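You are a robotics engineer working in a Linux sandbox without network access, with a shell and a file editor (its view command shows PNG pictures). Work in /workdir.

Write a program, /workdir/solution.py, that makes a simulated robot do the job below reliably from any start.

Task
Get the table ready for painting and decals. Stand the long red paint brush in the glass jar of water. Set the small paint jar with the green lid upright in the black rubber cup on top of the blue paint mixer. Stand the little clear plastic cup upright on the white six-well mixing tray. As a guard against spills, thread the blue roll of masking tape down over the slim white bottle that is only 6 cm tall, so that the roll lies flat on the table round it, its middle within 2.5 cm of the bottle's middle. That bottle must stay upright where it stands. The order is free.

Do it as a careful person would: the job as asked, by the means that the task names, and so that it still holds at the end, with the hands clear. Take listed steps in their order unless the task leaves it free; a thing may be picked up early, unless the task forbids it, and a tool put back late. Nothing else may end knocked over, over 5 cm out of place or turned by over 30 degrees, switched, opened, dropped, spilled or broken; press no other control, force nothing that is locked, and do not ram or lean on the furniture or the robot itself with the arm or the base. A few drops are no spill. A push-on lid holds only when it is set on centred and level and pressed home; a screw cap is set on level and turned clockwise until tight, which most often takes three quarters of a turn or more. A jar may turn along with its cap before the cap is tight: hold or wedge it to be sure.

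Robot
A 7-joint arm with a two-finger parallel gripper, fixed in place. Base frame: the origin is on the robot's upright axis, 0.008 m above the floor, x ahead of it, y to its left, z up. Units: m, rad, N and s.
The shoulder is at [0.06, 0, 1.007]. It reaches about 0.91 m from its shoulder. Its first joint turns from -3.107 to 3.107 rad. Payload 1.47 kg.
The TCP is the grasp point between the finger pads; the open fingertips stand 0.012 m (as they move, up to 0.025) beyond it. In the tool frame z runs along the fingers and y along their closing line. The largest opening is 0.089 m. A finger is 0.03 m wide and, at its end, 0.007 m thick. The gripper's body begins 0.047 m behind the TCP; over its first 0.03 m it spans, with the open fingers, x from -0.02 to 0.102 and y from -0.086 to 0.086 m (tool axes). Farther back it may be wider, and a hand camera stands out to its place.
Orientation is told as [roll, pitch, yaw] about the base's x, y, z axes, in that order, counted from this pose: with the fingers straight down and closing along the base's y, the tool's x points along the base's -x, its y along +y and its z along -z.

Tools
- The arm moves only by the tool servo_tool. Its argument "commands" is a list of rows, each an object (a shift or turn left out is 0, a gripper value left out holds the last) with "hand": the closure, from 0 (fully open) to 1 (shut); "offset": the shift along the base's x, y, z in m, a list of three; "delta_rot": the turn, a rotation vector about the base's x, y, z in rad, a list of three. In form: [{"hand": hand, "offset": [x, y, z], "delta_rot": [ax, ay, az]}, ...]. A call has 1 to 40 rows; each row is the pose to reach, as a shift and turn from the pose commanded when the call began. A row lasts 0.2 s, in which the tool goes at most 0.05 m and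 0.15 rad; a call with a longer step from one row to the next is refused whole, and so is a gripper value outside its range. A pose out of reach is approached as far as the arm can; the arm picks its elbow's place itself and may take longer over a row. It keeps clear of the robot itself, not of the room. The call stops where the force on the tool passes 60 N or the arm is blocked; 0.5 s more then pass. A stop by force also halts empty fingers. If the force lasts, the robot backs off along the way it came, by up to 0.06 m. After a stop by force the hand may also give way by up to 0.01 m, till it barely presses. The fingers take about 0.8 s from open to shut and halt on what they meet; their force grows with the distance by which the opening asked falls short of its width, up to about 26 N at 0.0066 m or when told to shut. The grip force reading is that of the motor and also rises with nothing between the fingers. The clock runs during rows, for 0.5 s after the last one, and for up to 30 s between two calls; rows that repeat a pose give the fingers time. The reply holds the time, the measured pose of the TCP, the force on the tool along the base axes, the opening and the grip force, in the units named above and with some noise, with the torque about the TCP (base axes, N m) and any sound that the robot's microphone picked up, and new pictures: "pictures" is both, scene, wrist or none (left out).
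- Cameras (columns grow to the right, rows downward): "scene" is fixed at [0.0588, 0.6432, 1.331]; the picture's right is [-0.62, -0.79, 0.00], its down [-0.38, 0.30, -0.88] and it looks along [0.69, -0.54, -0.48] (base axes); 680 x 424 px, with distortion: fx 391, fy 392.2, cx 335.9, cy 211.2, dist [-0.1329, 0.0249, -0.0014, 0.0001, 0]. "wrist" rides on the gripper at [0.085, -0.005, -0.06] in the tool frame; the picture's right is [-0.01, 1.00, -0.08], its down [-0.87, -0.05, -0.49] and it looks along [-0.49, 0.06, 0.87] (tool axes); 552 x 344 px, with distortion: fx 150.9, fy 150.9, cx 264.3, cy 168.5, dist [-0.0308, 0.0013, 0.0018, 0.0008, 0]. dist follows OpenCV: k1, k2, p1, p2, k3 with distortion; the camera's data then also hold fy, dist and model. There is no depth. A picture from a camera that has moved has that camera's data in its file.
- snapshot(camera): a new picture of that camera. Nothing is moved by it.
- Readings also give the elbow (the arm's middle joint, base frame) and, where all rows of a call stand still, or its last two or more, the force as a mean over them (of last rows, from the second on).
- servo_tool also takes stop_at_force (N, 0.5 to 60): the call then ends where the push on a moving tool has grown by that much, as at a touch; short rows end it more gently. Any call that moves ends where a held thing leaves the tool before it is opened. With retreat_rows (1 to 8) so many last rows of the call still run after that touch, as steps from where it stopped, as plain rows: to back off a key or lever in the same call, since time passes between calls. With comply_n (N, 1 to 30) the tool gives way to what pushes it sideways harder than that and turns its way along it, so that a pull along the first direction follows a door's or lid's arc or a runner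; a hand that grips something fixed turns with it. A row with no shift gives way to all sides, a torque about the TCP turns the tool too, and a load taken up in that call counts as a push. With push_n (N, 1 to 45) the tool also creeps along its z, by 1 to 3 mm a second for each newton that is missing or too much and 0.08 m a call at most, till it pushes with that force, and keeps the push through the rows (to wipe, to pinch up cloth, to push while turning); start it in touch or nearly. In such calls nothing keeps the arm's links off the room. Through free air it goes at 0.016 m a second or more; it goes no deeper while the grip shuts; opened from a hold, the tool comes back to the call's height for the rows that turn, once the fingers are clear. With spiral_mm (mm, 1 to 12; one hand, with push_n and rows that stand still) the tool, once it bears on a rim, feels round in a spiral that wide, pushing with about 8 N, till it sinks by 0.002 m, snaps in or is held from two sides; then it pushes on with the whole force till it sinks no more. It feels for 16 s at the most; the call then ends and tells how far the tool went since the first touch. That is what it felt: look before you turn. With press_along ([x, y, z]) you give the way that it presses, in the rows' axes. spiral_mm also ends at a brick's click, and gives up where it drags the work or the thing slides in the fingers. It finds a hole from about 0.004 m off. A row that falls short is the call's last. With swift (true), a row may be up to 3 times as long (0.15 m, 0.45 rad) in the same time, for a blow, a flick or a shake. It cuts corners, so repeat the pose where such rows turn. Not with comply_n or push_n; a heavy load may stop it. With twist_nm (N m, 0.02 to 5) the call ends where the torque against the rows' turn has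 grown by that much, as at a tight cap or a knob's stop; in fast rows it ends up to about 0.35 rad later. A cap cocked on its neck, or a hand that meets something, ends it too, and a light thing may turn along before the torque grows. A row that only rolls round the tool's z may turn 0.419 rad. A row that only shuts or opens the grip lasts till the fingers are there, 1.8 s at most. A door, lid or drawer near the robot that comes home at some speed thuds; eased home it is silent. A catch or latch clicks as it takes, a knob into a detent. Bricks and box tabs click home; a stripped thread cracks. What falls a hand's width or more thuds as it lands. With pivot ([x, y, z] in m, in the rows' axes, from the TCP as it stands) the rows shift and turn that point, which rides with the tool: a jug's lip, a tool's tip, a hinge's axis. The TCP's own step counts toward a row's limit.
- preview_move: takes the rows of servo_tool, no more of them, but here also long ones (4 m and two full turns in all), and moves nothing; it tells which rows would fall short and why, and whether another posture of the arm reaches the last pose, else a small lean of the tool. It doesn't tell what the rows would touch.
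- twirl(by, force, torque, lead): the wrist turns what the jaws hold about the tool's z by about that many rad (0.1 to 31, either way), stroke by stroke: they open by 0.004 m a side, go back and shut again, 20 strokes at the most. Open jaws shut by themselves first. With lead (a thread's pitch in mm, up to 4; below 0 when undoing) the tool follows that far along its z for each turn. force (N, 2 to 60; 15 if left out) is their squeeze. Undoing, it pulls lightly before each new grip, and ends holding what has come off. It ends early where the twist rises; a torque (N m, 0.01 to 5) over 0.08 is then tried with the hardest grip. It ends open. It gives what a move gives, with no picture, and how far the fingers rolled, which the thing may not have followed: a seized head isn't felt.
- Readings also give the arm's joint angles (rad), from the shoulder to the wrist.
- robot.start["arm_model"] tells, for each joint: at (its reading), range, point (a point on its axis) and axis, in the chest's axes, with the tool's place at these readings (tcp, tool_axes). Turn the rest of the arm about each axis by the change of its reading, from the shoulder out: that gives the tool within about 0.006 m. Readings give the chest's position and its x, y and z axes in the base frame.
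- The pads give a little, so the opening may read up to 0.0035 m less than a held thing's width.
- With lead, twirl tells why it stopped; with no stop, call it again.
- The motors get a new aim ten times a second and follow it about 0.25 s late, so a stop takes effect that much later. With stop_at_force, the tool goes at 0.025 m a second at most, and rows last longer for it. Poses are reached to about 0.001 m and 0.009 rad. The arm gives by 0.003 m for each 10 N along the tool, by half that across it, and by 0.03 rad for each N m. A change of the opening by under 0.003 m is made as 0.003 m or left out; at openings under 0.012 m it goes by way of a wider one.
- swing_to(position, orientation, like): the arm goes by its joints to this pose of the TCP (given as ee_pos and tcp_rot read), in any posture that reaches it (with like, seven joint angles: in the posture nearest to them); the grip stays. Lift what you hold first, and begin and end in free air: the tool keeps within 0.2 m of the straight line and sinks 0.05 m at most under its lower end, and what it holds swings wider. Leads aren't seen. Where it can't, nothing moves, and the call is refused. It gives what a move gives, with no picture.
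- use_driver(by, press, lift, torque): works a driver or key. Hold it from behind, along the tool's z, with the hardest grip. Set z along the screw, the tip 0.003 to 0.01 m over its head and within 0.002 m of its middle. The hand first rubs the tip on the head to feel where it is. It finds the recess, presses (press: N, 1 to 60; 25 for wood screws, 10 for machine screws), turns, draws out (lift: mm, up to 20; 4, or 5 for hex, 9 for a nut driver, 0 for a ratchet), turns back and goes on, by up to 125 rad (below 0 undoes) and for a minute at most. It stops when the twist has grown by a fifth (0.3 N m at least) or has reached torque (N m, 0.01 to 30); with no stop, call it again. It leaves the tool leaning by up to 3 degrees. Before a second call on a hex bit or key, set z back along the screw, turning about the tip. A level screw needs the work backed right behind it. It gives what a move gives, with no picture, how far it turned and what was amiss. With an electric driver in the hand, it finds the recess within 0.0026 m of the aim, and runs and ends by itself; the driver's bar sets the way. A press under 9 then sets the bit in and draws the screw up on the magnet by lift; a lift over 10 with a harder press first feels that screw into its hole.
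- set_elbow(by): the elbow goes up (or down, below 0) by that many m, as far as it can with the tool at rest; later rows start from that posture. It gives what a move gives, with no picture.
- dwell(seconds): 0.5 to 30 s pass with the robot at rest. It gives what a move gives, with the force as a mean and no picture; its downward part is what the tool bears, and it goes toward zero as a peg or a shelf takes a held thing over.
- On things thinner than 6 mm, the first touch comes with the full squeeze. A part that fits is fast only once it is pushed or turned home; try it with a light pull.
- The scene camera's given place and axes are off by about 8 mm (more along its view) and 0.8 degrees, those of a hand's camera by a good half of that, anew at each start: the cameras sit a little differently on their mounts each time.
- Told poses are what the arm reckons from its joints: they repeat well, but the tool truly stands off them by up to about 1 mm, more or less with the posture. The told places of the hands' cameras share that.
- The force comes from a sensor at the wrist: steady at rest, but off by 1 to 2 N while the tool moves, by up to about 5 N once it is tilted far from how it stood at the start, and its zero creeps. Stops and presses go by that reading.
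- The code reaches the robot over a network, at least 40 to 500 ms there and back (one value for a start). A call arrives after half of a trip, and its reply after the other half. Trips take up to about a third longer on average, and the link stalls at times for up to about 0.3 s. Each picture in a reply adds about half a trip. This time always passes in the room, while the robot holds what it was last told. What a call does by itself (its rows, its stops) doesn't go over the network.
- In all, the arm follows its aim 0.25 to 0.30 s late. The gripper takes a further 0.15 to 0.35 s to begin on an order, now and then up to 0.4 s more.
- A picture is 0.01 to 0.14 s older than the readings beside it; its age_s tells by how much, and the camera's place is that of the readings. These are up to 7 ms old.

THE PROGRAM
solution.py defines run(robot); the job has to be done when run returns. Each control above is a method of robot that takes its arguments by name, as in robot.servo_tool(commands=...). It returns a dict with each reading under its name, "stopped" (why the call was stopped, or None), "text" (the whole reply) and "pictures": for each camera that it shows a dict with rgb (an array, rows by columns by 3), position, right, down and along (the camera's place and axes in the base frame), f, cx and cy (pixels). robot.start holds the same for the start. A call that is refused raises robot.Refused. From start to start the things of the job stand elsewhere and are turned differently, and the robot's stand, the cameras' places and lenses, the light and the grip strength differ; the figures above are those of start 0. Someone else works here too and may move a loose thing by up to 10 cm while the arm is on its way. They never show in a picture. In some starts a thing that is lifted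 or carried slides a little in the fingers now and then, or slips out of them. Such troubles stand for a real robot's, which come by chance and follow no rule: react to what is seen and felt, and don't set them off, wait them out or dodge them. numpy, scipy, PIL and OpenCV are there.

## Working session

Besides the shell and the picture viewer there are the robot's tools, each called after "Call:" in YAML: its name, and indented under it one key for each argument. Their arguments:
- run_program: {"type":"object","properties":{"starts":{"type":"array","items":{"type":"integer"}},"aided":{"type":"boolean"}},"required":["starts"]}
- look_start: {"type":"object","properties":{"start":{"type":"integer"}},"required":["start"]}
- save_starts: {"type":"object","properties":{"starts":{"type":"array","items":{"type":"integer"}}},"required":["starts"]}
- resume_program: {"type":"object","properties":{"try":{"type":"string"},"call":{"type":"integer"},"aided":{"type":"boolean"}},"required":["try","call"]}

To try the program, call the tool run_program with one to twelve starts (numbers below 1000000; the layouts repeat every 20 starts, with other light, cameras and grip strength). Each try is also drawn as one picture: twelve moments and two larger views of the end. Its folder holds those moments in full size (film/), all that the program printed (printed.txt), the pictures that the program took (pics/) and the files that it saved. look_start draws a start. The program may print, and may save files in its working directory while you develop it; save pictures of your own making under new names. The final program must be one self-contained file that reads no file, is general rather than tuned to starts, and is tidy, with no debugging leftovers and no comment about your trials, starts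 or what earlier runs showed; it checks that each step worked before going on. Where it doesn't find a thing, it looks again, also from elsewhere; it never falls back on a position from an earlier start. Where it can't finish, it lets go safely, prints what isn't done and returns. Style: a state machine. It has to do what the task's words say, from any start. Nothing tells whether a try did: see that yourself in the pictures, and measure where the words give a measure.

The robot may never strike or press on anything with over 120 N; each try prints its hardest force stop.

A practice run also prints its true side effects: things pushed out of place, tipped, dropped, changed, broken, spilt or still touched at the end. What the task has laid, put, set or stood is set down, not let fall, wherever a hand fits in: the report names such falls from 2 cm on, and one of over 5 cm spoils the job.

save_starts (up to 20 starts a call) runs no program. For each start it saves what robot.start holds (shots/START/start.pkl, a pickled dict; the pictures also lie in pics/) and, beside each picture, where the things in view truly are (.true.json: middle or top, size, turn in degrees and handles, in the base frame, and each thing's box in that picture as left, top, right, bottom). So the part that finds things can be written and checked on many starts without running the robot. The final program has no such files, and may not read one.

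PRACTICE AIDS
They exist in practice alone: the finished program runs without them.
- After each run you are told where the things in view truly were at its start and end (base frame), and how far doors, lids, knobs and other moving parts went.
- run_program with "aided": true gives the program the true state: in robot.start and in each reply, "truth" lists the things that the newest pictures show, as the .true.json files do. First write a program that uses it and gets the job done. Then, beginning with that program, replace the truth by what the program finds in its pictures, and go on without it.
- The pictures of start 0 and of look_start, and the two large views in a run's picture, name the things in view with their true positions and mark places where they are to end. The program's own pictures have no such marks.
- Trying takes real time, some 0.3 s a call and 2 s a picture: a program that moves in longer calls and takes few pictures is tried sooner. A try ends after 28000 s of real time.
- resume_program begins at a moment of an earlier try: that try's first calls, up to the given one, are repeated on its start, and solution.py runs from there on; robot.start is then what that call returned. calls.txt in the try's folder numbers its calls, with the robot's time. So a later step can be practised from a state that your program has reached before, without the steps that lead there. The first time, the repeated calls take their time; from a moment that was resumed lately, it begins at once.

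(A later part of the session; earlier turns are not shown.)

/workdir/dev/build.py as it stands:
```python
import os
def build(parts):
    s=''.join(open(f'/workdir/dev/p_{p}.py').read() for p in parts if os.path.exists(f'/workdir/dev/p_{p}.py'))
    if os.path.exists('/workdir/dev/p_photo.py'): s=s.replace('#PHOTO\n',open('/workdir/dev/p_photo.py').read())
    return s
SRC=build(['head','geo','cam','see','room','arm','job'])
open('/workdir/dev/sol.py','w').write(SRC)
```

```bash
cd /workdir/dev; cat p_head.py p_geo.py p_arm.py
```

```text
from collections import deque
from functools import cached_property, lru_cache
from itertools import combinations, pairwise, product
from operator import attrgetter, itemgetter
from typing import NamedTuple

import cv2
import numpy as np
from scipy import ndimage, optimize
from scipy.spatial import cKDTree
from scipy.spatial.transform import Rotation

# ---------------------------------------------------------------- geometry

UP = np.array([0.0, 0.0, 1.0])
SHOULDER = np.array([0.06, 0.0, 1.007])
TOOL_AT_ZERO = np.diag([-1.0, 1.0, -1.0])
CAMERA_AHEAD = np.diag([1.0, -1.0, -1.0])
FULL_OPENING = 0.089
NEAREST, FARTHEST = 0.18, 0.86  # how far from the shoulder things are looked for


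def turn(vector):
    return Rotation.from_rotvec(vector).as_matrix()


def turn_between(old, new):
    return Rotation.from_matrix(new @ old.T).as_rotvec()


def length(vector):
    return np.linalg.norm(vector, axis=-1)


def unit(vector):
    return vector / np.maximum(length(vector), 1e-9)[..., None]


def turn_onto(old, new):
    """The least turn that takes one unit vector onto another."""
    axis = np.cross(old, new)
    return unit(axis) * np.arctan2(length(axis), old @ new)


def level(angle):
    """The horizontal unit vector(s) at this angle from the base's x."""
    return np.stack([np.cos(angle), np.sin(angle), np.zeros_like(angle)], axis=-1)


def angle_of(vector):
    return np.arctan2(vector[1], vector[0])


def wrap(angle):
    return (angle + np.pi) % (2 * np.pi) - np.pi


def apart(a, b):
    """Horizontal distance."""
    return length((np.asarray(a) - b)[..., :2])


def azimuth(point):
    return angle_of(point - SHOULDER)


def at_height(point, z):
    return np.array([point[0], point[1], z])


def attitude(heading, lean=0.0):
    """Tool axes with the camera's side toward heading and the fingers tipped that way by lean."""
    return turn(UP * heading) @ turn([0, -lean, 0]) @ CAMERA_AHEAD


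def tip_length(opening):
    """How far the fingertips stand beyond the TCP; the fingers swing on 55 mm links."""
    return np.sqrt(0.055 ** 2 - (0.0355 - (FULL_OPENING - opening) / 2) ** 2) - 0.030



# ---------------------------------------------------------------- the arm

ROW_TIME = 0.2


class Trouble(Exception):
    """A step did not work."""


class Shortfall(Trouble):
    """The arm could not reach a pose."""


def chart(pose):
    """Six numbers for a pose: its place, and its lean and spin against the arm's plane.

    Going straight in these numbers never winds the wrist past its stop.
    """
    local = turn(-UP * azimuth(pose.tcp)) @ pose.axes @ CAMERA_AHEAD
    lean = turn_onto(UP, local[:, 2])
    return np.r_[pose.tcp, lean[:2], angle_of(turn(-lean) @ local[:, 0])]


def unchart(numbers):
    lean, spin = turn([*numbers[3:5], 0]), turn(UP * numbers[5])
    return Pose(numbers[:3], turn(UP * azimuth(numbers[:3])) @ lean @ spin @ CAMERA_AHEAD)


def path_through(poses, shift_step, turn_step):
    """Closely spaced poses from the first (left out) through the others."""
    path = []
    for start, end in pairwise(map(chart, poses)):
        probes = [unchart(numbers).axes for numbers in np.linspace(start, end, 9)]
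        angle = 8 * max(length(turn_between(*pair)) for pair in pairwise(probes))
        count = int(max(length(end[:3] - start[:3]) / shift_step, angle / turn_step)) + 1
        path += map(unchart, np.linspace(start, end, count + 1)[1:])
    return path


def wrist_point(pose):
    """Where the forearm ends, counted from the shoulder."""
    fingers, outward = pose.axes[:, 2], level(azimuth(pose.tcp))
    return pose.tcp - 0.247 * fingers - 0.076 * unit(outward - fingers * (outward @ fingers)) - SHOULDER


def strain(pose):
    """By how much a pose would stretch, fold or wind the arm too far; 0 where it is easy to reach."""
    extent = length(wrist_point(pose))
    return max(0.22 - extent, extent - 0.632, 0) + 0.02 * max(abs(chart(pose)[5]) - 2.6, 0)


def posture(pose):
    """About the joint angles for a pose, with the elbow straight above the arm's line."""
    upper, fore, wrist = 0.2977, 0.3512, wrist_point(pose)
    extent, rise = np.clip(length(wrist), 0.1, 0.645), np.arcsin(unit(wrist)[2])
    at_shoulder = np.arccos((upper ** 2 + extent ** 2 - fore ** 2) / (2 * upper * extent))
    at_wrist = np.arccos((fore ** 2 + extent ** 2 - upper ** 2) / (2 * fore * extent))
    *_, pitch, spin = chart(pose)
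    return np.array([azimuth(pose.tcp), 1.394 - rise - at_shoulder, 0, 0.399 + at_shoulder + at_wrist,
                     0, 1.348 + pitch + rise - at_wrist, -spin])


def wrist_bend(pose):
    return posture(pose)[5]


def in_plane(pose):
    """The pose turned so that the fingers lean straight away from the robot."""
    return Pose(pose.tcp, attitude(azimuth(pose.tcp), np.arccos(-pose.axes[2, 2])))


def outward_pose(angle, radius, z, lean):
    angle = np.clip(angle, -1.75, 1.75)
    return Pose(at_height(SHOULDER + radius * level(angle), z), attitude(angle, lean))


def rest_pose(angle):
    """Drawn in, high over the table and looking down."""
    return outward_pose(angle, 0.38, SHOULDER[2] - 0.01, 0.35)


class Arm:
    def __init__(self, robot):
        self.robot = robot
        self.read(robot.start)

    def read(self, reply):
        self.pose, self.opening, self.joints = tool_pose(reply), reply["width"], reply["joint angles"]
        return reply

    def servo(self, rows, opening=None, **options):
        if opening is not None:
            rows = [dict(row, hand=float(np.clip(1 - opening / FULL_OPENING, 0, 1))) for row in rows]
        return self.read(self.robot.servo_tool(commands=rows, **options))

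    def follow(self, poses, speed, **options):
        """Go through the poses; returns why the robot stopped on the way, if it did."""
        path = path_through([self.pose, *poses], speed * ROW_TIME, 0.65 * ROW_TIME)
        for first in range(0, len(path), 20):
            part = path[first:first + 20]
            rows = [{"offset": (pose.tcp - self.pose.tcp).tolist(),
                     "delta_rot": turn_between(self.pose.axes, pose.axes).tolist()} for pose in part]
            if stopped := self.servo(rows, **options)["stopped"]:
                return stopped
            if length(part[-1].tcp - self.pose.tcp) > 0.006 or length(turn_between(self.pose.axes, part[-1].axes)) > 0.06:
                raise Shortfall("the arm fell short")
        return None

    def move(self, *poses, speed=0.18, opening=None):
        if stopped := self.follow(poses, speed, opening=opening):
            raise Trouble(stopped)

    def feel(self, *poses, force, speed):
        """Go slowly through the poses until something is touched; tells whether it was."""
        stopped = self.follow(poses, speed, stop_at_force=force)
        if stopped and "force" not in stopped:
            raise Trouble(stopped)
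        return bool(stopped)

    def grip(self, opening):
        self.servo([{}] * 5, opening)

    def picture(self):
        return self.servo([{"offset": [0.0, 0.0, 0.0]}], pictures="wrist")

    def swing(self, pose):
        """Go to a pose by the joints, ending with the elbow straight above the arm's line."""
        angles = Rotation.from_matrix(pose.axes @ TOOL_AT_ZERO).as_euler("xyz")
        reply = self.read(self.robot.swing_to(position=pose.tcp.tolist(), orientation=angles.tolist(), like=posture(pose).tolist()))
        if reply["stopped"]:
            raise Trouble(reply["stopped"])
```

```bash
cd /workdir/dev; cat p_room.py
```

```text
# ---------------------------------------------------------------- the room

def anchors(view):
    """The tape and the mixer, as far as one picture shows them; their size in it tells their height roughly."""
    found = [max((search(shape, [view], view.tcp - depth * UP, 0.4) for depth in np.linspace(0.18, 0.3, 5)),
                 key=attrgetter("score")) for shape in (TAPE, MIXER)]
    return [thing for thing in found if thing.score > 0.55]


def round_the_lamp(lamp, views):
    """The shade and the wall behind the lamp, from the lamp's base, whose turn is told by its dark switch."""
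    yaws = np.arange(0, 2 * np.pi, 0.02)
    spots = lamp.foot + 0.02 * UP + level(yaws)[:, None] * np.linspace(0.047, 0.063, 5)[:, None]
    darkness = sum(sample(view.unhidden * cv2.morphologyEx(view.tones[..., 0], cv2.MORPH_BLACKHAT, np.ones((11, 11))),
                          view.project(spots)).mean(axis=1) for view in views)
    switch = yaws[darkness.argmax()]
    return {SHADE: Thing(SHADE, pose_along(lamp.foot + 0.21 * level(switch - 1.07) + 0.385 * UP, UP)),
            WALL: Thing(WALL, pose_along(lamp.foot + (0.1 + WALL.radius) * level(switch + 1.4), UP, switch + 1.4))}


def mixer_housing(mixer, views):
    poses = np.array([[*(mixer.foot + UP * HOUSING.height / 2), yaw, 0, 0, 1] for yaw in np.arange(0, np.pi, 0.04)])
    return Thing(HOUSING, poses[edge_match(HOUSING, views, poses, 0).argmax()])


def right_way_round(brush, views):
    """From afar, the handle's stout end by the bristles shows more red than its thin end."""
    ends, redness = np.array([along_axis(0.005, 0.045, 12), along_axis(0.087, 0.127, 12)]), np.zeros(2)
    for view in views:
        pixels = view.project(brush.foot + ends @ brush.axes.T)
        seen, red = sample(view.unhidden, pixels), sample(blur(view.tones @ np.float32([0, -0.5, -1]), 1.5), pixels)
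        redness += (seen * red).sum(axis=1) / np.maximum(seen.sum(axis=1), 1) * seen.mean(axis=1).min()
    if redness[0] < 1.3 * redness[1] + 0.03:
        return brush
    turned = brush.pose + [*(-0.036 * brush.axis), np.pi, 0, 0, 0]
    return polish(BRUSH, views, turned[None], [0.003, 0.003, 0, 0.03, 0, 0, 0])


class Room:
    """What is known of the table: its height, the things on it and the newest pictures of it."""

    def __init__(self):
        self.mount, self.table, self.things, self.views = np.zeros(6), None, {}, deque(maxlen=4)
        self.handled, self.centre, self.clearings = set(), None, []

    def lay_out(self):
        """Note the middle of the work place, and spots among the loose things where one may be put down."""
        loose, goals = ([self.things[shape].middle for shape in shapes if shape in self.things]
                        for shapes in ((BRUSH, JAR, CUP, TAPE), (GLASS, MIXER, TRAY, BOTTLE)))
        self.centre = np.mean(loose + goals, axis=0)
        self.clearings = [self.centre + share * (spot - self.centre) for spot, share in product(loose, (0.5, 0.7))]

    def set_table(self, height):
        for shape, thing in self.things.items():
            self.things[shape] = Thing(shape, thing.pose + np.eye(7)[2] * (height - self.table), thing.score)
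        self.table = height

    def spot(self, shape, views, near, reach):
        """Look for a thing in these pictures, first where it was last, and note it if it is there."""
        known = self.things.get(shape)
        thing = settle(shape, views, known.pose[None]) if known and known.seen else None
        if not (thing and thing.seen and thing.score > 0.85 * known.score):
            areas = [(at_height(near, self.table), reach)]
            if shape is JAR and JAR in self.handled:
                areas.append((self.things[MIXER].foot + (MIXER_SEAT + 0.002) * UP, 0.015))
            others = [self.things[other] for other in (LAMP, TRAY) if other in self.things and other is not shape]
            thing = max((search(shape, views, *area, pitch, others) for area, pitch in product(areas, shape.rests)),
                        key=lambda found: found.score * (1 - 0.1 * found.tilt * (shape not in self.handled)))
        if shape is BRUSH:
            thing = right_way_round(thing, views)
        if not thing.seen:
            return None
        self.things[shape] = thing
        if shape is LAMP:
            self.things.update(round_the_lamp(thing, views))
        if shape is MIXER:
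            self.things[HOUSING] = mixer_housing(thing, views)
        return thing

    def gap(self, points, apart_from=()):
        return min((thing.gaps(points).min() for shape, thing in self.things.items() if shape not in apart_from), default=1.0)

    def clutter(self, pose, opening):
        """The share of the fingers' room that no recent picture shows to be free."""
        points = np.vstack([pose.hand(opening), pose.hand(min(opening + 0.016, FULL_OPENING))])
        points = points[points[:, 2] < points[:, 2].min() + 0.02]
        return 1 - np.max([sample(view.colour("bare"), view.project(points)) for view in self.views], axis=0).mean()

    def awkwardness(self, pose, opening, apart_from=()):
        """A cost, roughly in metres, for a pose that is crowded, in the table or hard to reach."""
        points = pose.hand(opening)
        gap = self.gap(points, apart_from)
        blocked = max(0.002 - gap, self.table - 0.002 - points[:, 2].min(), 0) + strain(pose)
        return max(0.02 - gap, 0) + 10 * blocked + 0.02 * np.clip(0.2 - wrist_bend(pose), 0, 0.3)
```

```bash
cd /workdir/dev; cat p_see.py; cat t_q.py; cat harness.py
```

```text
# ---------------------------------------------------------------- what the things look like

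STANDING, LYING, INVERTED = 0.0, np.pi / 2, np.pi


def ring(radius, height, count=12):
    return radius * level(np.arange(count) * 2 * np.pi / count) + height * UP


def rectangle(x, y, half_x, half_y, height, step):
    """Points along the straight parts of a level rectangle, and the short strokes through them."""
    strokes = []
    for along, across, span, offset in ((0, 1, half_x, half_y), (1, 0, half_y, half_x)):
        for shift, side in product(np.linspace(-0.75, 0.75, max(2, round(2 * span / step))), (-1, 1)):
            point = np.array([x, y, height]) + np.eye(3)[along] * span * shift + np.eye(3)[across] * offset * side
            strokes.append((point, np.eye(3)[along] * step))
    return strokes


class Shape:
    """A thing's edges and colours, in its own frame: origin at the middle of its foot, z up.

    rims: (radius, height, face) circles; the far half is hidden unless the eye is on that face's side
    (1 above, -1 below, 0 never hidden). walls: (radius, height, radius, height) cones, seen by their
    outline. strokes: fixed edges. paints, and details that depend on the yaw: (colour, share, points),
    where that share of the points has to show the colour for a full match.
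    size: (radius, height) of the room it takes, drawn out to a rounded box by flats. rests: the pitches
    at which it may rest. enough: the least match that counts as seeing it.
    """

    def __init__(self, name, size, paints, details=(), rims=(), walls=(), strokes=(), scales=(1.0,), yaws=(0.0,),
                 flats=(0.0, 0.0), rests=(STANDING,), enough=0.4):
        self.name, (self.radius, self.height), self.paints, self.all_paints = name, size, paints, details or paints
        self.rims, self.walls, self.scales, self.yaws, self.enough = rims, walls, scales, yaws, enough
        self.strokes, self.flats, self.rests = np.array(strokes).reshape(-1, 2, 3), flats, rests

    def outline(self, eyes):
        """For each eye: edge points, and strokes along the edge that are zero where it is hidden."""
        points, strokes = ([np.broadcast_to(self.strokes[:, k], (len(eyes), len(self.strokes), 3))] for k in (0, 1))
        for radius, height, face in self.rims:
            count = 20 if radius < 0.03 else 28
            circle = np.broadcast_to(ring(radius, height, count), (len(eyes), count, 3))
            near = np.sum((eyes[:, None, :2] - circle[..., :2]) * circle[..., :2], axis=2) > 0
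            shown = near | (face == 0) | (face * (eyes[:, 2:] - (self.height if face > 0 else 0)) > 0)
            points.append(circle)
            strokes.append(np.cross(UP, circle[0]) * (2 * np.pi / count) * shown[..., None])
        for low_radius, low, high_radius, high in self.walls:
            slope, run = (high_radius - low_radius) / (high - low), np.linspace(0.1, 0.9, 5)[:, None]
            cosine = (low_radius + slope * (eyes[:, 2] - low)) / np.maximum(length(eyes[:, :2]), 1e-6)
            for side in (-1, 1):
                outward = level(angle_of(eyes.T) + side * np.arccos(np.clip(cosine, -1, 1)))[:, None]
                line = (high - low) * (slope * outward + UP)
                points.append(low_radius * outward + low * UP + run * line)
                strokes.append(np.ones_like(run) * line / len(run) * (np.abs(cosine) < 1)[:, None, None])
        return np.concatenate(points, axis=1), np.concatenate(strokes, axis=1)


def along_axis(first, last, count):
    return np.outer(np.linspace(first, last, count), UP)


WELLS = [(x, y) for x in (-0.036, 0.0, 0.036) for y in (-0.018, 0.018)]
TAPE_HOLE = 0.0375
MIXER_SEAT = 0.083

JAR = Shape("paint jar", (0.0185, 0.044), [("green", 0.6, np.vstack([ring(0.012, 0.040), ring(0.005, 0.040, 4)]))],
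            rims=[(0.018, 0.0432, 1), (0.0183, 0.032, -1), (0.0168, 0.001, -1)],
            walls=[(0.017, 0.002, 0.017, 0.027), (0.0185, 0.032, 0.0185, 0.043)],
            rests=(STANDING, LYING - 0.035, INVERTED), enough=0.6)
CUP = Shape("plastic cup", (0.02, 0.037),
            [("frosted", 0.7, np.vstack([ring(0.008, 0.012, 8), ring(0.011, 0.028)])), ("not frosted", 0.7, ring(0.032, 0.02))],
            [("frosted", 0.9, np.vstack([ring(0.011, 0.004), ring(0.013, 0.018), ring(0.015, 0.033)]))],
            rims=[(0.0196, 0.0366, 1), (0.0135, 0.0005, -1)], walls=[(0.0137, 0.0, 0.0163, 0.018), (0.0163, 0.018, 0.019, 0.037)],
            rests=(STANDING, LYING - 0.15), enough=0.45)
BOTTLE = Shape("white bottle", (0.014, 0.062), [("white", 0.8, ring(0.006, 0.06, 8)), ("cream", 0.3, ring(0.011, 0.034))],
               rims=[(0.011, 0.0615, 1), (0.014, 0.0, -1)], walls=[(0.014, 0.002, 0.014, 0.04), (0.011, 0.05, 0.011, 0.061)],
               enough=0.4)
GLASS = Shape("glass jar", (0.032, 0.082), [("teal", 0.4, np.vstack([ring(0.02, 0.04), ring(0.01, 0.02, 6)]))],
              rims=[(0.0315, 0.003, -1), (0.029, 0.046, 0)], walls=[(0.032, 0.004, 0.032, 0.066)], enough=0.45)
MIXER = Shape("paint mixer", (0.023, 0.092), [("slate", 0.6, ring(0.045, 0.058, 16)), ("black", 0.7, ring(0.017, 0.086))],
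              rims=[(0.0224, 0.089, 1), (0.034, 0.058, -1)])
TAPE = Shape("masking tape", (0.055, 0.0245), [("blue", 0.9, ring(0.048, 0.0245, 20)), ("not blue", 0.9, ring(0.033, 0.0245))],
             rims=[(0.055, 0.0235, 1), (0.0405, 0.024, 1), (0.055, 0.0, -1)], scales=(1.0, 0.94, 1.06))
TRAY = Shape("mixing tray", (0.005, 0.01),
             [("white", 0.5, ring(0.032, 0.01)), ("dim", 0.3, ring(0.022, 0.008)), ("not white", 0.9, ring(0.08, 0.0, 16))],
             [("white", 0.8, np.array(rectangle(0, 0, 0.054, 0.036, 0.01, 0.03))[:, 0]),
              ("not white", 0.85, np.array(rectangle(0, 0, 0.068, 0.05, 0.005, 0.03))[:, 0])],
             strokes=rectangle(0, 0, 0.058, 0.04, 0.009, 0.02) + [s for x, y in WELLS for s in rectangle(x, y, 0.0142, 0.0142, 0.01, 0.02)],
             yaws=np.arange(18) * np.pi / 18, flats=(0.053, 0.035), enough=0.45)
LAMP = Shape("lamp", (0.085, 0.025), [("white", 0.9, ring(0.068, 0.02, 20)), ("not white", 0.8, ring(0.1, 0.01, 20))],
             rims=[(0.083, 0.016, 1)], enough=0.55)
SHADE = Shape("lamp shade", (0.09, 0.18), [])
WALL = Shape("wall", (0.2, 2.0), [], flats=(0.0, 2.0))
HOUSING = Shape("mixer housing", (0.01, 0.062), [], strokes=rectangle(0, 0, 0.052, 0.057, 0.055, 0.015), flats=(0.045, 0.05))
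BRUSH = Shape("paint brush", (0.003, 0.168),
              [("red", 1.0, along_axis(0.083, 0.085, 2))],
              [("red", 1.0, along_axis(0.002, 0.130, 40)),
               ("not red", 1.0, np.vstack([along_axis(0.135, 0.150, 8), along_axis(-0.02, -0.003, 8)])),
               ("not red", 1.0, np.vstack([ring(0.011, z, 4)[1::2] for z in (0.02, 0.06, 0.1, 0.12)]))],
              walls=[(0.0014, 0.0, 0.0026, 0.06), (0.0026, 0.06, 0.003, 0.1), (0.003, 0.1, 0.0025, 0.132), (0.0022, 0.132, 0.0018, 0.164)],
              rests=(LYING,), enough=0.35)


# ---------------------------------------------------------------- finding things
# A pose is seven numbers: the thing's middle, its yaw, pitch and roll, and its scale.

def pose_axes(poses):
    return Rotation.from_euler("ZYX", poses[..., 3:6]).as_matrix()


def pose_along(middle, axis, yaw=0.0, scale=1.0):
    x, y, z = axis @ turn(UP * yaw)
    return np.array([*middle, yaw, np.arctan2(x, z), -np.arctan2(y, np.hypot(x, z)), scale])


class Thing:
    def __init__(self, shape, pose, score=0.0):
        self.shape, self.pose, self.score = shape, np.array(pose, dtype=float), score
        self.middle, self.axes, self.scale = self.pose[:3], pose_axes(self.pose), self.pose[6]
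        self.radius, self.height, self.axis = shape.radius * self.scale, shape.height * self.scale, self.axes[:, 2]
        self.foot, self.top = (self.middle + side * self.axis * self.height / 2 for side in (-1, 1))
        self.tilt = np.arccos(np.clip(self.axis[2], -1, 1))
        self.lying = abs(self.tilt - LYING) < 0.6
        self.seen = score >= shape.enough * (0.85 if self.lying and STANDING in shape.rests else 1.0)

    def gaps(self, points):
        """The distances of the points from the thing; below 0 inside it."""
        local = np.abs((points - self.middle) @ self.axes)
        out = np.stack([length(np.maximum(local[:, :2] - self.shape.flats, 0)) - self.radius, local[:, 2] - self.height / 2])
        return np.hypot(*np.maximum(out, 0)) + np.minimum(out.max(axis=0), 0)

    def hull(self):
        return self.foot + np.vstack([ring(self.radius, z) for z in np.linspace(0, self.height, 7)]) @ self.axes.T

    def carried(self, old, new):
        """The same round thing after riding with the tool from one pose to another."""
        rotation = new.axes @ old.axes.T
        middle = new.tcp + rotation @ (self.middle - old.tcp)
        return Thing(self.shape, pose_along(middle, rotation @ self.axis, new.heading, self.scale))


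def place(shape, poses, axes, points):
    return poses[:, None, :3] + (points - UP * shape.height / 2) @ (axes.transpose(0, 2, 1) * poses[:, 6, None, None])


def colour_match(shape, views, poses, paints, most=1.0):
    """From 0 to 1 for each pose: are the thing's colours seen where they should be?"""
    axes, result = pose_axes(poses), 1.0
    for colour, share, points in paints:
        points, agreeing, seen = place(shape, poses, axes, points), 0.0, 0.0
        for view in views:
            pixels, weight = view.project(points), (0.3 / length(poses[:, :3] - view.eye)) ** 2
            agreeing = agreeing + weight * sample(view.colour(colour.removeprefix("not ")), pixels).mean(axis=1)
            seen = seen + weight * sample(view.unhidden, pixels).mean(axis=1)
        if colour.startswith("not "):
            agreeing = seen - agreeing
        result = result * np.minimum(agreeing / np.maximum(seen, 0.15) / share, most)
    return result


def edge_match(shape, views, poses, sharpness):
    """For each pose: how much of the thing's outline lies on edges that run the same way."""
    axes, agreeing, seen, longest = pose_axes(poses), 0.0, 0.0, 0.0
    for view in views:
        eyes = np.einsum("ni,nij->nj", view.eye - poses[:, :3], axes) / poses[:, 6:] + UP * shape.height / 2
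        points, strokes = shape.outline(eyes)
        starts, ends = (view.project(place(shape, poses, axes, points + side * strokes / 2)) for side in (-1, 1))
        (dx, dy), span = np.moveaxis(ends - starts, 2, 0), length(ends - starts) + 1e-6
        cosine, sine, shown = np.moveaxis(sample(view.edges[sharpness], (starts + ends) / 2), 2, 0)
        agreeing = agreeing + np.maximum((cosine * (dy * dy - dx * dx) - sine * 2 * dx * dy) / span, -0.3 * span).sum(axis=1)
        seen = seen + (shown * span).sum(axis=1)
        longest = np.maximum(longest, np.median(span, axis=1) * span.shape[1] * (shown.max(axis=1) > 0))
    return np.maximum(agreeing, 0) / np.maximum(seen, (0.55 + 0.1 * len(views)) * longest + 1)


def match(shape, views, poses, sharpness=1):
    return colour_match(shape, views, poses, shape.all_paints) * edge_match(shape, views, poses, sharpness)


def best_of(count, judge, shape, views, poses, *options):
    """The poses that match best, judged in batches to spare memory."""
    scores = [judge(shape, views, batch, *options) for batch in np.array_split(poses, len(poses) // 1000 + 1)]
    return poses[np.argsort(-np.concatenate(scores), kind="stable")[:count]]


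def polish(shape, views, poses, spread):
    """The best pose near these, by rounds of ever smaller random changes."""
    random = np.random.default_rng(0)
    for step, sharpness in enumerate((0, 0, 0, 1, 1, 1, 2, 2, 2, 2)):
        changes = random.normal(size=(100 * np.count_nonzero(spread), 7)) * spread * 0.72 ** step
        poses = np.vstack([poses, poses[random.integers(len(poses), size=len(changes))] + changes])
        poses = best_of(12, match, shape, views, poses, sharpness)
    return Thing(shape, poses[0], match(shape, views, poses[:1])[0])


def settle(shape, views, poses):
    """The best pose near these that keeps their height and tilt."""
    step = min(0.004, shape.radius)
    yaw = 0.005 / shape.height if np.sin(poses[0, 4]) > 0.8 else 0.2 * (len(shape.yaws) > 1)
    return polish(shape, views, poses, [step, step, 0, yaw, 0, 0, 0.03 * (len(shape.scales) > 1)])


def search(shape, views, spot, reach, pitch=STANDING, clear_of=()):
    """The best pose of a thing that rests at the height of spot, within reach of it."""
    step, lying = min(0.004, shape.radius), np.sin(pitch) > 0.8
    cells = np.mgrid[-reach:reach:step, -reach:reach:step, 0:1].reshape(3, -1).T
    distance = apart(cells + spot, SHOULDER)
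    cells = cells[(length(cells) < reach) & (distance > NEAREST) & (distance < FARTHEST + 2 * shape.radius)]
    for other in clear_of:
        cells = cells[other.gaps(cells + spot) > 0.6 * shape.radius]
    cells = cells + spot + UP * (shape.radius - np.cos(pitch) * shape.height / 2 if lying else shape.height / 2)
    colour, _, points = shape.paints[0]
    probes = cells if lying else cells + points[0] - UP * shape.height / 2
    nearby = sum(sample(blur(view.colour(colour), 20), view.project(probes)) for view in views)
    cells = cells[np.argsort(-nearby)[:max(np.sum(nearby > 0.005), 3000)]]
    poses = np.c_[cells, np.tile([0, pitch, 0, 1], (len(cells), 1))]
    yaws = np.arange(0, 2 * np.pi, 0.008 / shape.height) if lying else shape.yaws
    variants = np.array([[0, 0, 0, yaw, 0, 0, scale - 1] for yaw, scale in product(yaws, shape.scales)])
    poses = best_of(min(4000, 30000 // len(variants)), colour_match, shape, views, poses, shape.paints, np.inf)
    poses = best_of(4000, colour_match, shape, views, (poses[:, None] + variants).reshape(-1, 7), shape.all_paints, np.inf)
    poses = best_of(30, match, shape, views, poses, 0)
    return settle(shape, views, poses)

import build,sol,sys,time
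from sol import *
from common import *
from multiprocessing import Pool
cv2.setNumThreads(1)
def job(r):
    V=views(sol,r,'survey')[:7 if r.endswith('41') else 3]; T={}; out=[]
    for l in open(f'../runs/{r}/log.jsonl'):
        for t in json.loads(l)['truth']: T.setdefault(t['name'],t)
    R,o=frame(T); C=[np.array(T['masking tape']['centre']),o]
    for v in V:
        v.set_mount(np.zeros(6))
        for sh,c in zip((TAPE,MIXER),C):
            t=max((search(sh,[v],v.tcp-d*UP,.4) for d in np.linspace(.18,.3,5)),key=attrgetter('score'))
            out.append((sh is MIXER,azimuth(c)-azimuth(v.tcp),apart(t.middle,c)<.06,t.score,t.foot[2]-o[2]))
    return out
with Pool(2) as P: A=np.array(sum(P.map(job,[r for r in sorted(os.listdir('../runs')) if r[:3] in('012','016')],1),[]))
for m in (0,1):
    B=A[A[:,0]==m]; ok=B[B[:,2]>0]; near=B[abs(B[:,1])<.6]; g=ok[ok[:,3]>.55]
    print(m,'false',np.sort(B[B[:,2]==0,3])[-4:].round(2),'near',len(near),np.sort(near[:,3]*near[:,2])[:6].round(2),'dz',np.percentile(g[:,4],[0,10,90,100]).round(3),'az',g[:,1].min().round(2),g[:,1].max().round(2))


# ================= DEV HARNESS (not in the final file) =================
import json as _json, time as _time, traceback as _tb, functools as _ft
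_LOG=[None]
def _log(*a):
    with open('out.txt','a') as f: print(*a,file=f)
def _r(x,n=3): return np.round(np.asarray(x,float),n).tolist()
class _Rob:
    def __init__(s,r): s.r=r; s.start=r.start; s.Refused=r.Refused; s.n=0; s.tag=''; s.job=None; s.note(r.start); s.truth=[]
    def note(s,r):
        if r.get('pictures'):
            s.truth=r.get('truth') or []
            with open('log.jsonl','a') as f: f.write(_json.dumps({'t':r['t'],'n':s.n,'ee_pos':r['ee_pos'],'tcp_rot':r['tcp_rot'],'width':r['width'],'truth':r.get('truth'),'tag':s.tag,'mount':s.job.room.mount.tolist() if s.job else None,'table':s.job.room.table if s.job else None,'hold':s.job.held(tool_pose(r)).pose.tolist() if s.job and s.job.hold else None,'things':{k.name:t.pose.tolist() for k,t in s.job.room.things.items()} if s.job else None,'cam':{c:np.array(p['position']).tolist()+[p['age_s']] for c,p in r['pictures'].items()}})+'\n')
    def __getattr__(s,name):
        def call(**k):
            r=_inject(s,name,k) or getattr(s.r,name)(**k); s.n+=1; s.note(r)
            _log(f"   #{s.n} {name[:5]} t={r['t']:.1f} p={_r(r['ee_pos'],4)} F={r['ft_force']} w={r['width']} g={r['grip_force']} q={_r(r['joint angles'],1)}",'PIC' if r.get('pictures') else '',r['stopped'] or '',r.get('sound') or '')
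            return r
        return call
_TN={'paint jar':'paint jar','plastic cup':'mixing cup','white bottle':'decal solution bottle','glass jar':'rinsing jar','paint mixer':'paint mixer','masking tape':'masking tape','mixing tray':'six-well mixing tray','paint brush':'paint brush'}
def _th(t):
    if t is None: return 'None'
    s=f"{t.shape.name} s={t.score:.2f} m={_r(t.middle,4)} tilt={np.degrees(t.tilt):.0f} yaw={np.degrees(angle_of(t.axis) if t.tilt>.01 else t.pose[3]):.0f} sc={t.scale:.2f}"
    T=[x for x in _LOG[0].truth if x['name']==_TN.get(t.shape.name) and 'centre' in x]
    if T:
        x=min(T,key=lambda x:length(t.middle-x['centre'])); s+=f" ERR={_r((t.middle-x['centre'])*1000,0)} ttilt={x.get('tilt')}"
    return s
def _wrap(cls,name,after,before=None):
    f=cls.__dict__[name]
    @_ft.wraps(f)
    def g(*a,**k):
        if before: before(*a)
        r=f(*a,**k)
        if after: after(r,*a)
        return r
    setattr(cls,name,g)
def _enter(n):
    def f(j):
        _LOG[0].tag=n+':'+(j.chore.shape.name if j.chore else ''); _log('STATE',_LOG[0].tag,f'cpu={_time.process_time():.0f}')
        if n=='finish': _log('MEM',__import__('resource').getrusage(0).ru_maxrss//1024)
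    return f
_names=list(Job.__dict__); _names=[n for n in _names[_names.index('orient'):] if not n.startswith('__')]
for _n in _names: _wrap(Job,_n,None,_enter(_n))
_wrap(Room,'spot',lambda r,s,sh,*a:_log('  spot',sh.name if r is None else '',_th(r)))
for _c in (Chore,JarChore,CupChore,TapeChore,BrushChore):
    if 'inspect' in _c.__dict__: _wrap(_c,'inspect',lambda r,s,v,h,*a:_log('  inspect',_th(r),'in tool',_r((r.middle-v.tcp)@v.tool,4),_r(r.axis@v.tool,2)))
    if 'in_place' in _c.__dict__: _wrap(_c,'in_place',lambda r,*a:_log('  in_place',_th(r)))
_wrap(Chore,'best_grip',lambda r,s,t:_log('  grip',_r(chart(r[0])),r[1],f'awk={s.room.awkwardness(r[0],s.opening,[s.shape]):.3f} clut={s.room.clutter(r[0],s.opening):.2f}'))
_wrap(Chore,'handy_place',lambda r,s,*a:_log('  handy',_r(chart(r)),round(s.trouble_with(r),3)))
_wrap(Chore,'best_seat',lambda r,*a:_log('  seat',_r(chart(r[1]),4),f'cost={r[0]:.3f}'))
_search0=search
def search(*a,**k):
    r=_search0(*a,**k)
    if not r.seen and r.score>0.2 and (r.tilt<1 or r.shape is BRUSH): _log('     weak',_th(r))
    return r
_cal0=calibrate
def calibrate(v):
    r=_cal0(v); _log('  calibrate',r and (_r(r[0]*1000,1),round(float(r[1]),4))); return r
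_print=print
def print(*a,**k):
    _print(*a,**k)
    if 'file' not in k: _log('PRINT',*a)
def run(robot):
    rob=_LOG[0]=_Rob(robot); rob.job=Job(rob)
    try: rob.job.run()
    except Exception: print(_tb.format_exc()[-900:])

_DROP=False; _ST={}
def _inject(s,name,k):
    j=s.job
    if not _DROP or name!='servo_tool' or not j.hold or s.tag.split(':')[0] not in('lift','align','set_down'): return None
    n=j.chore.shape.name
    if n not in _ST: _ST[n]=np.random.default_rng(int(s.start['pictures']['wrist']['rgb'].sum())+len(_ST)).uniform(.035,{'paint brush':.55,'paint jar':.25,'plastic cup':.5,'masking tape':.22}[n])
    if _ST[n] is None: return None
    prev=np.zeros(3)
    for i,row in enumerate(k['commands']):
        o=np.array(row.get('offset',[0,0,0])); _ST[n]-=length(o-prev); prev=o
        if _ST[n]<0:
            _ST[n]=None; s.r.servo_tool(commands=k['commands'][:i+1]+[dict(row,hand=float(1-(j.arm.opening+.02)/.089))]*4)
            r=s.r.servo_tool(commands=[{'hand':float(1-j.chore.squeeze/.089)}]*4); s.n+=1
            _log('DROP',n,_r(r['ee_pos'])); return dict(r,stopped='INJECTED: the held thing left the tool')
```

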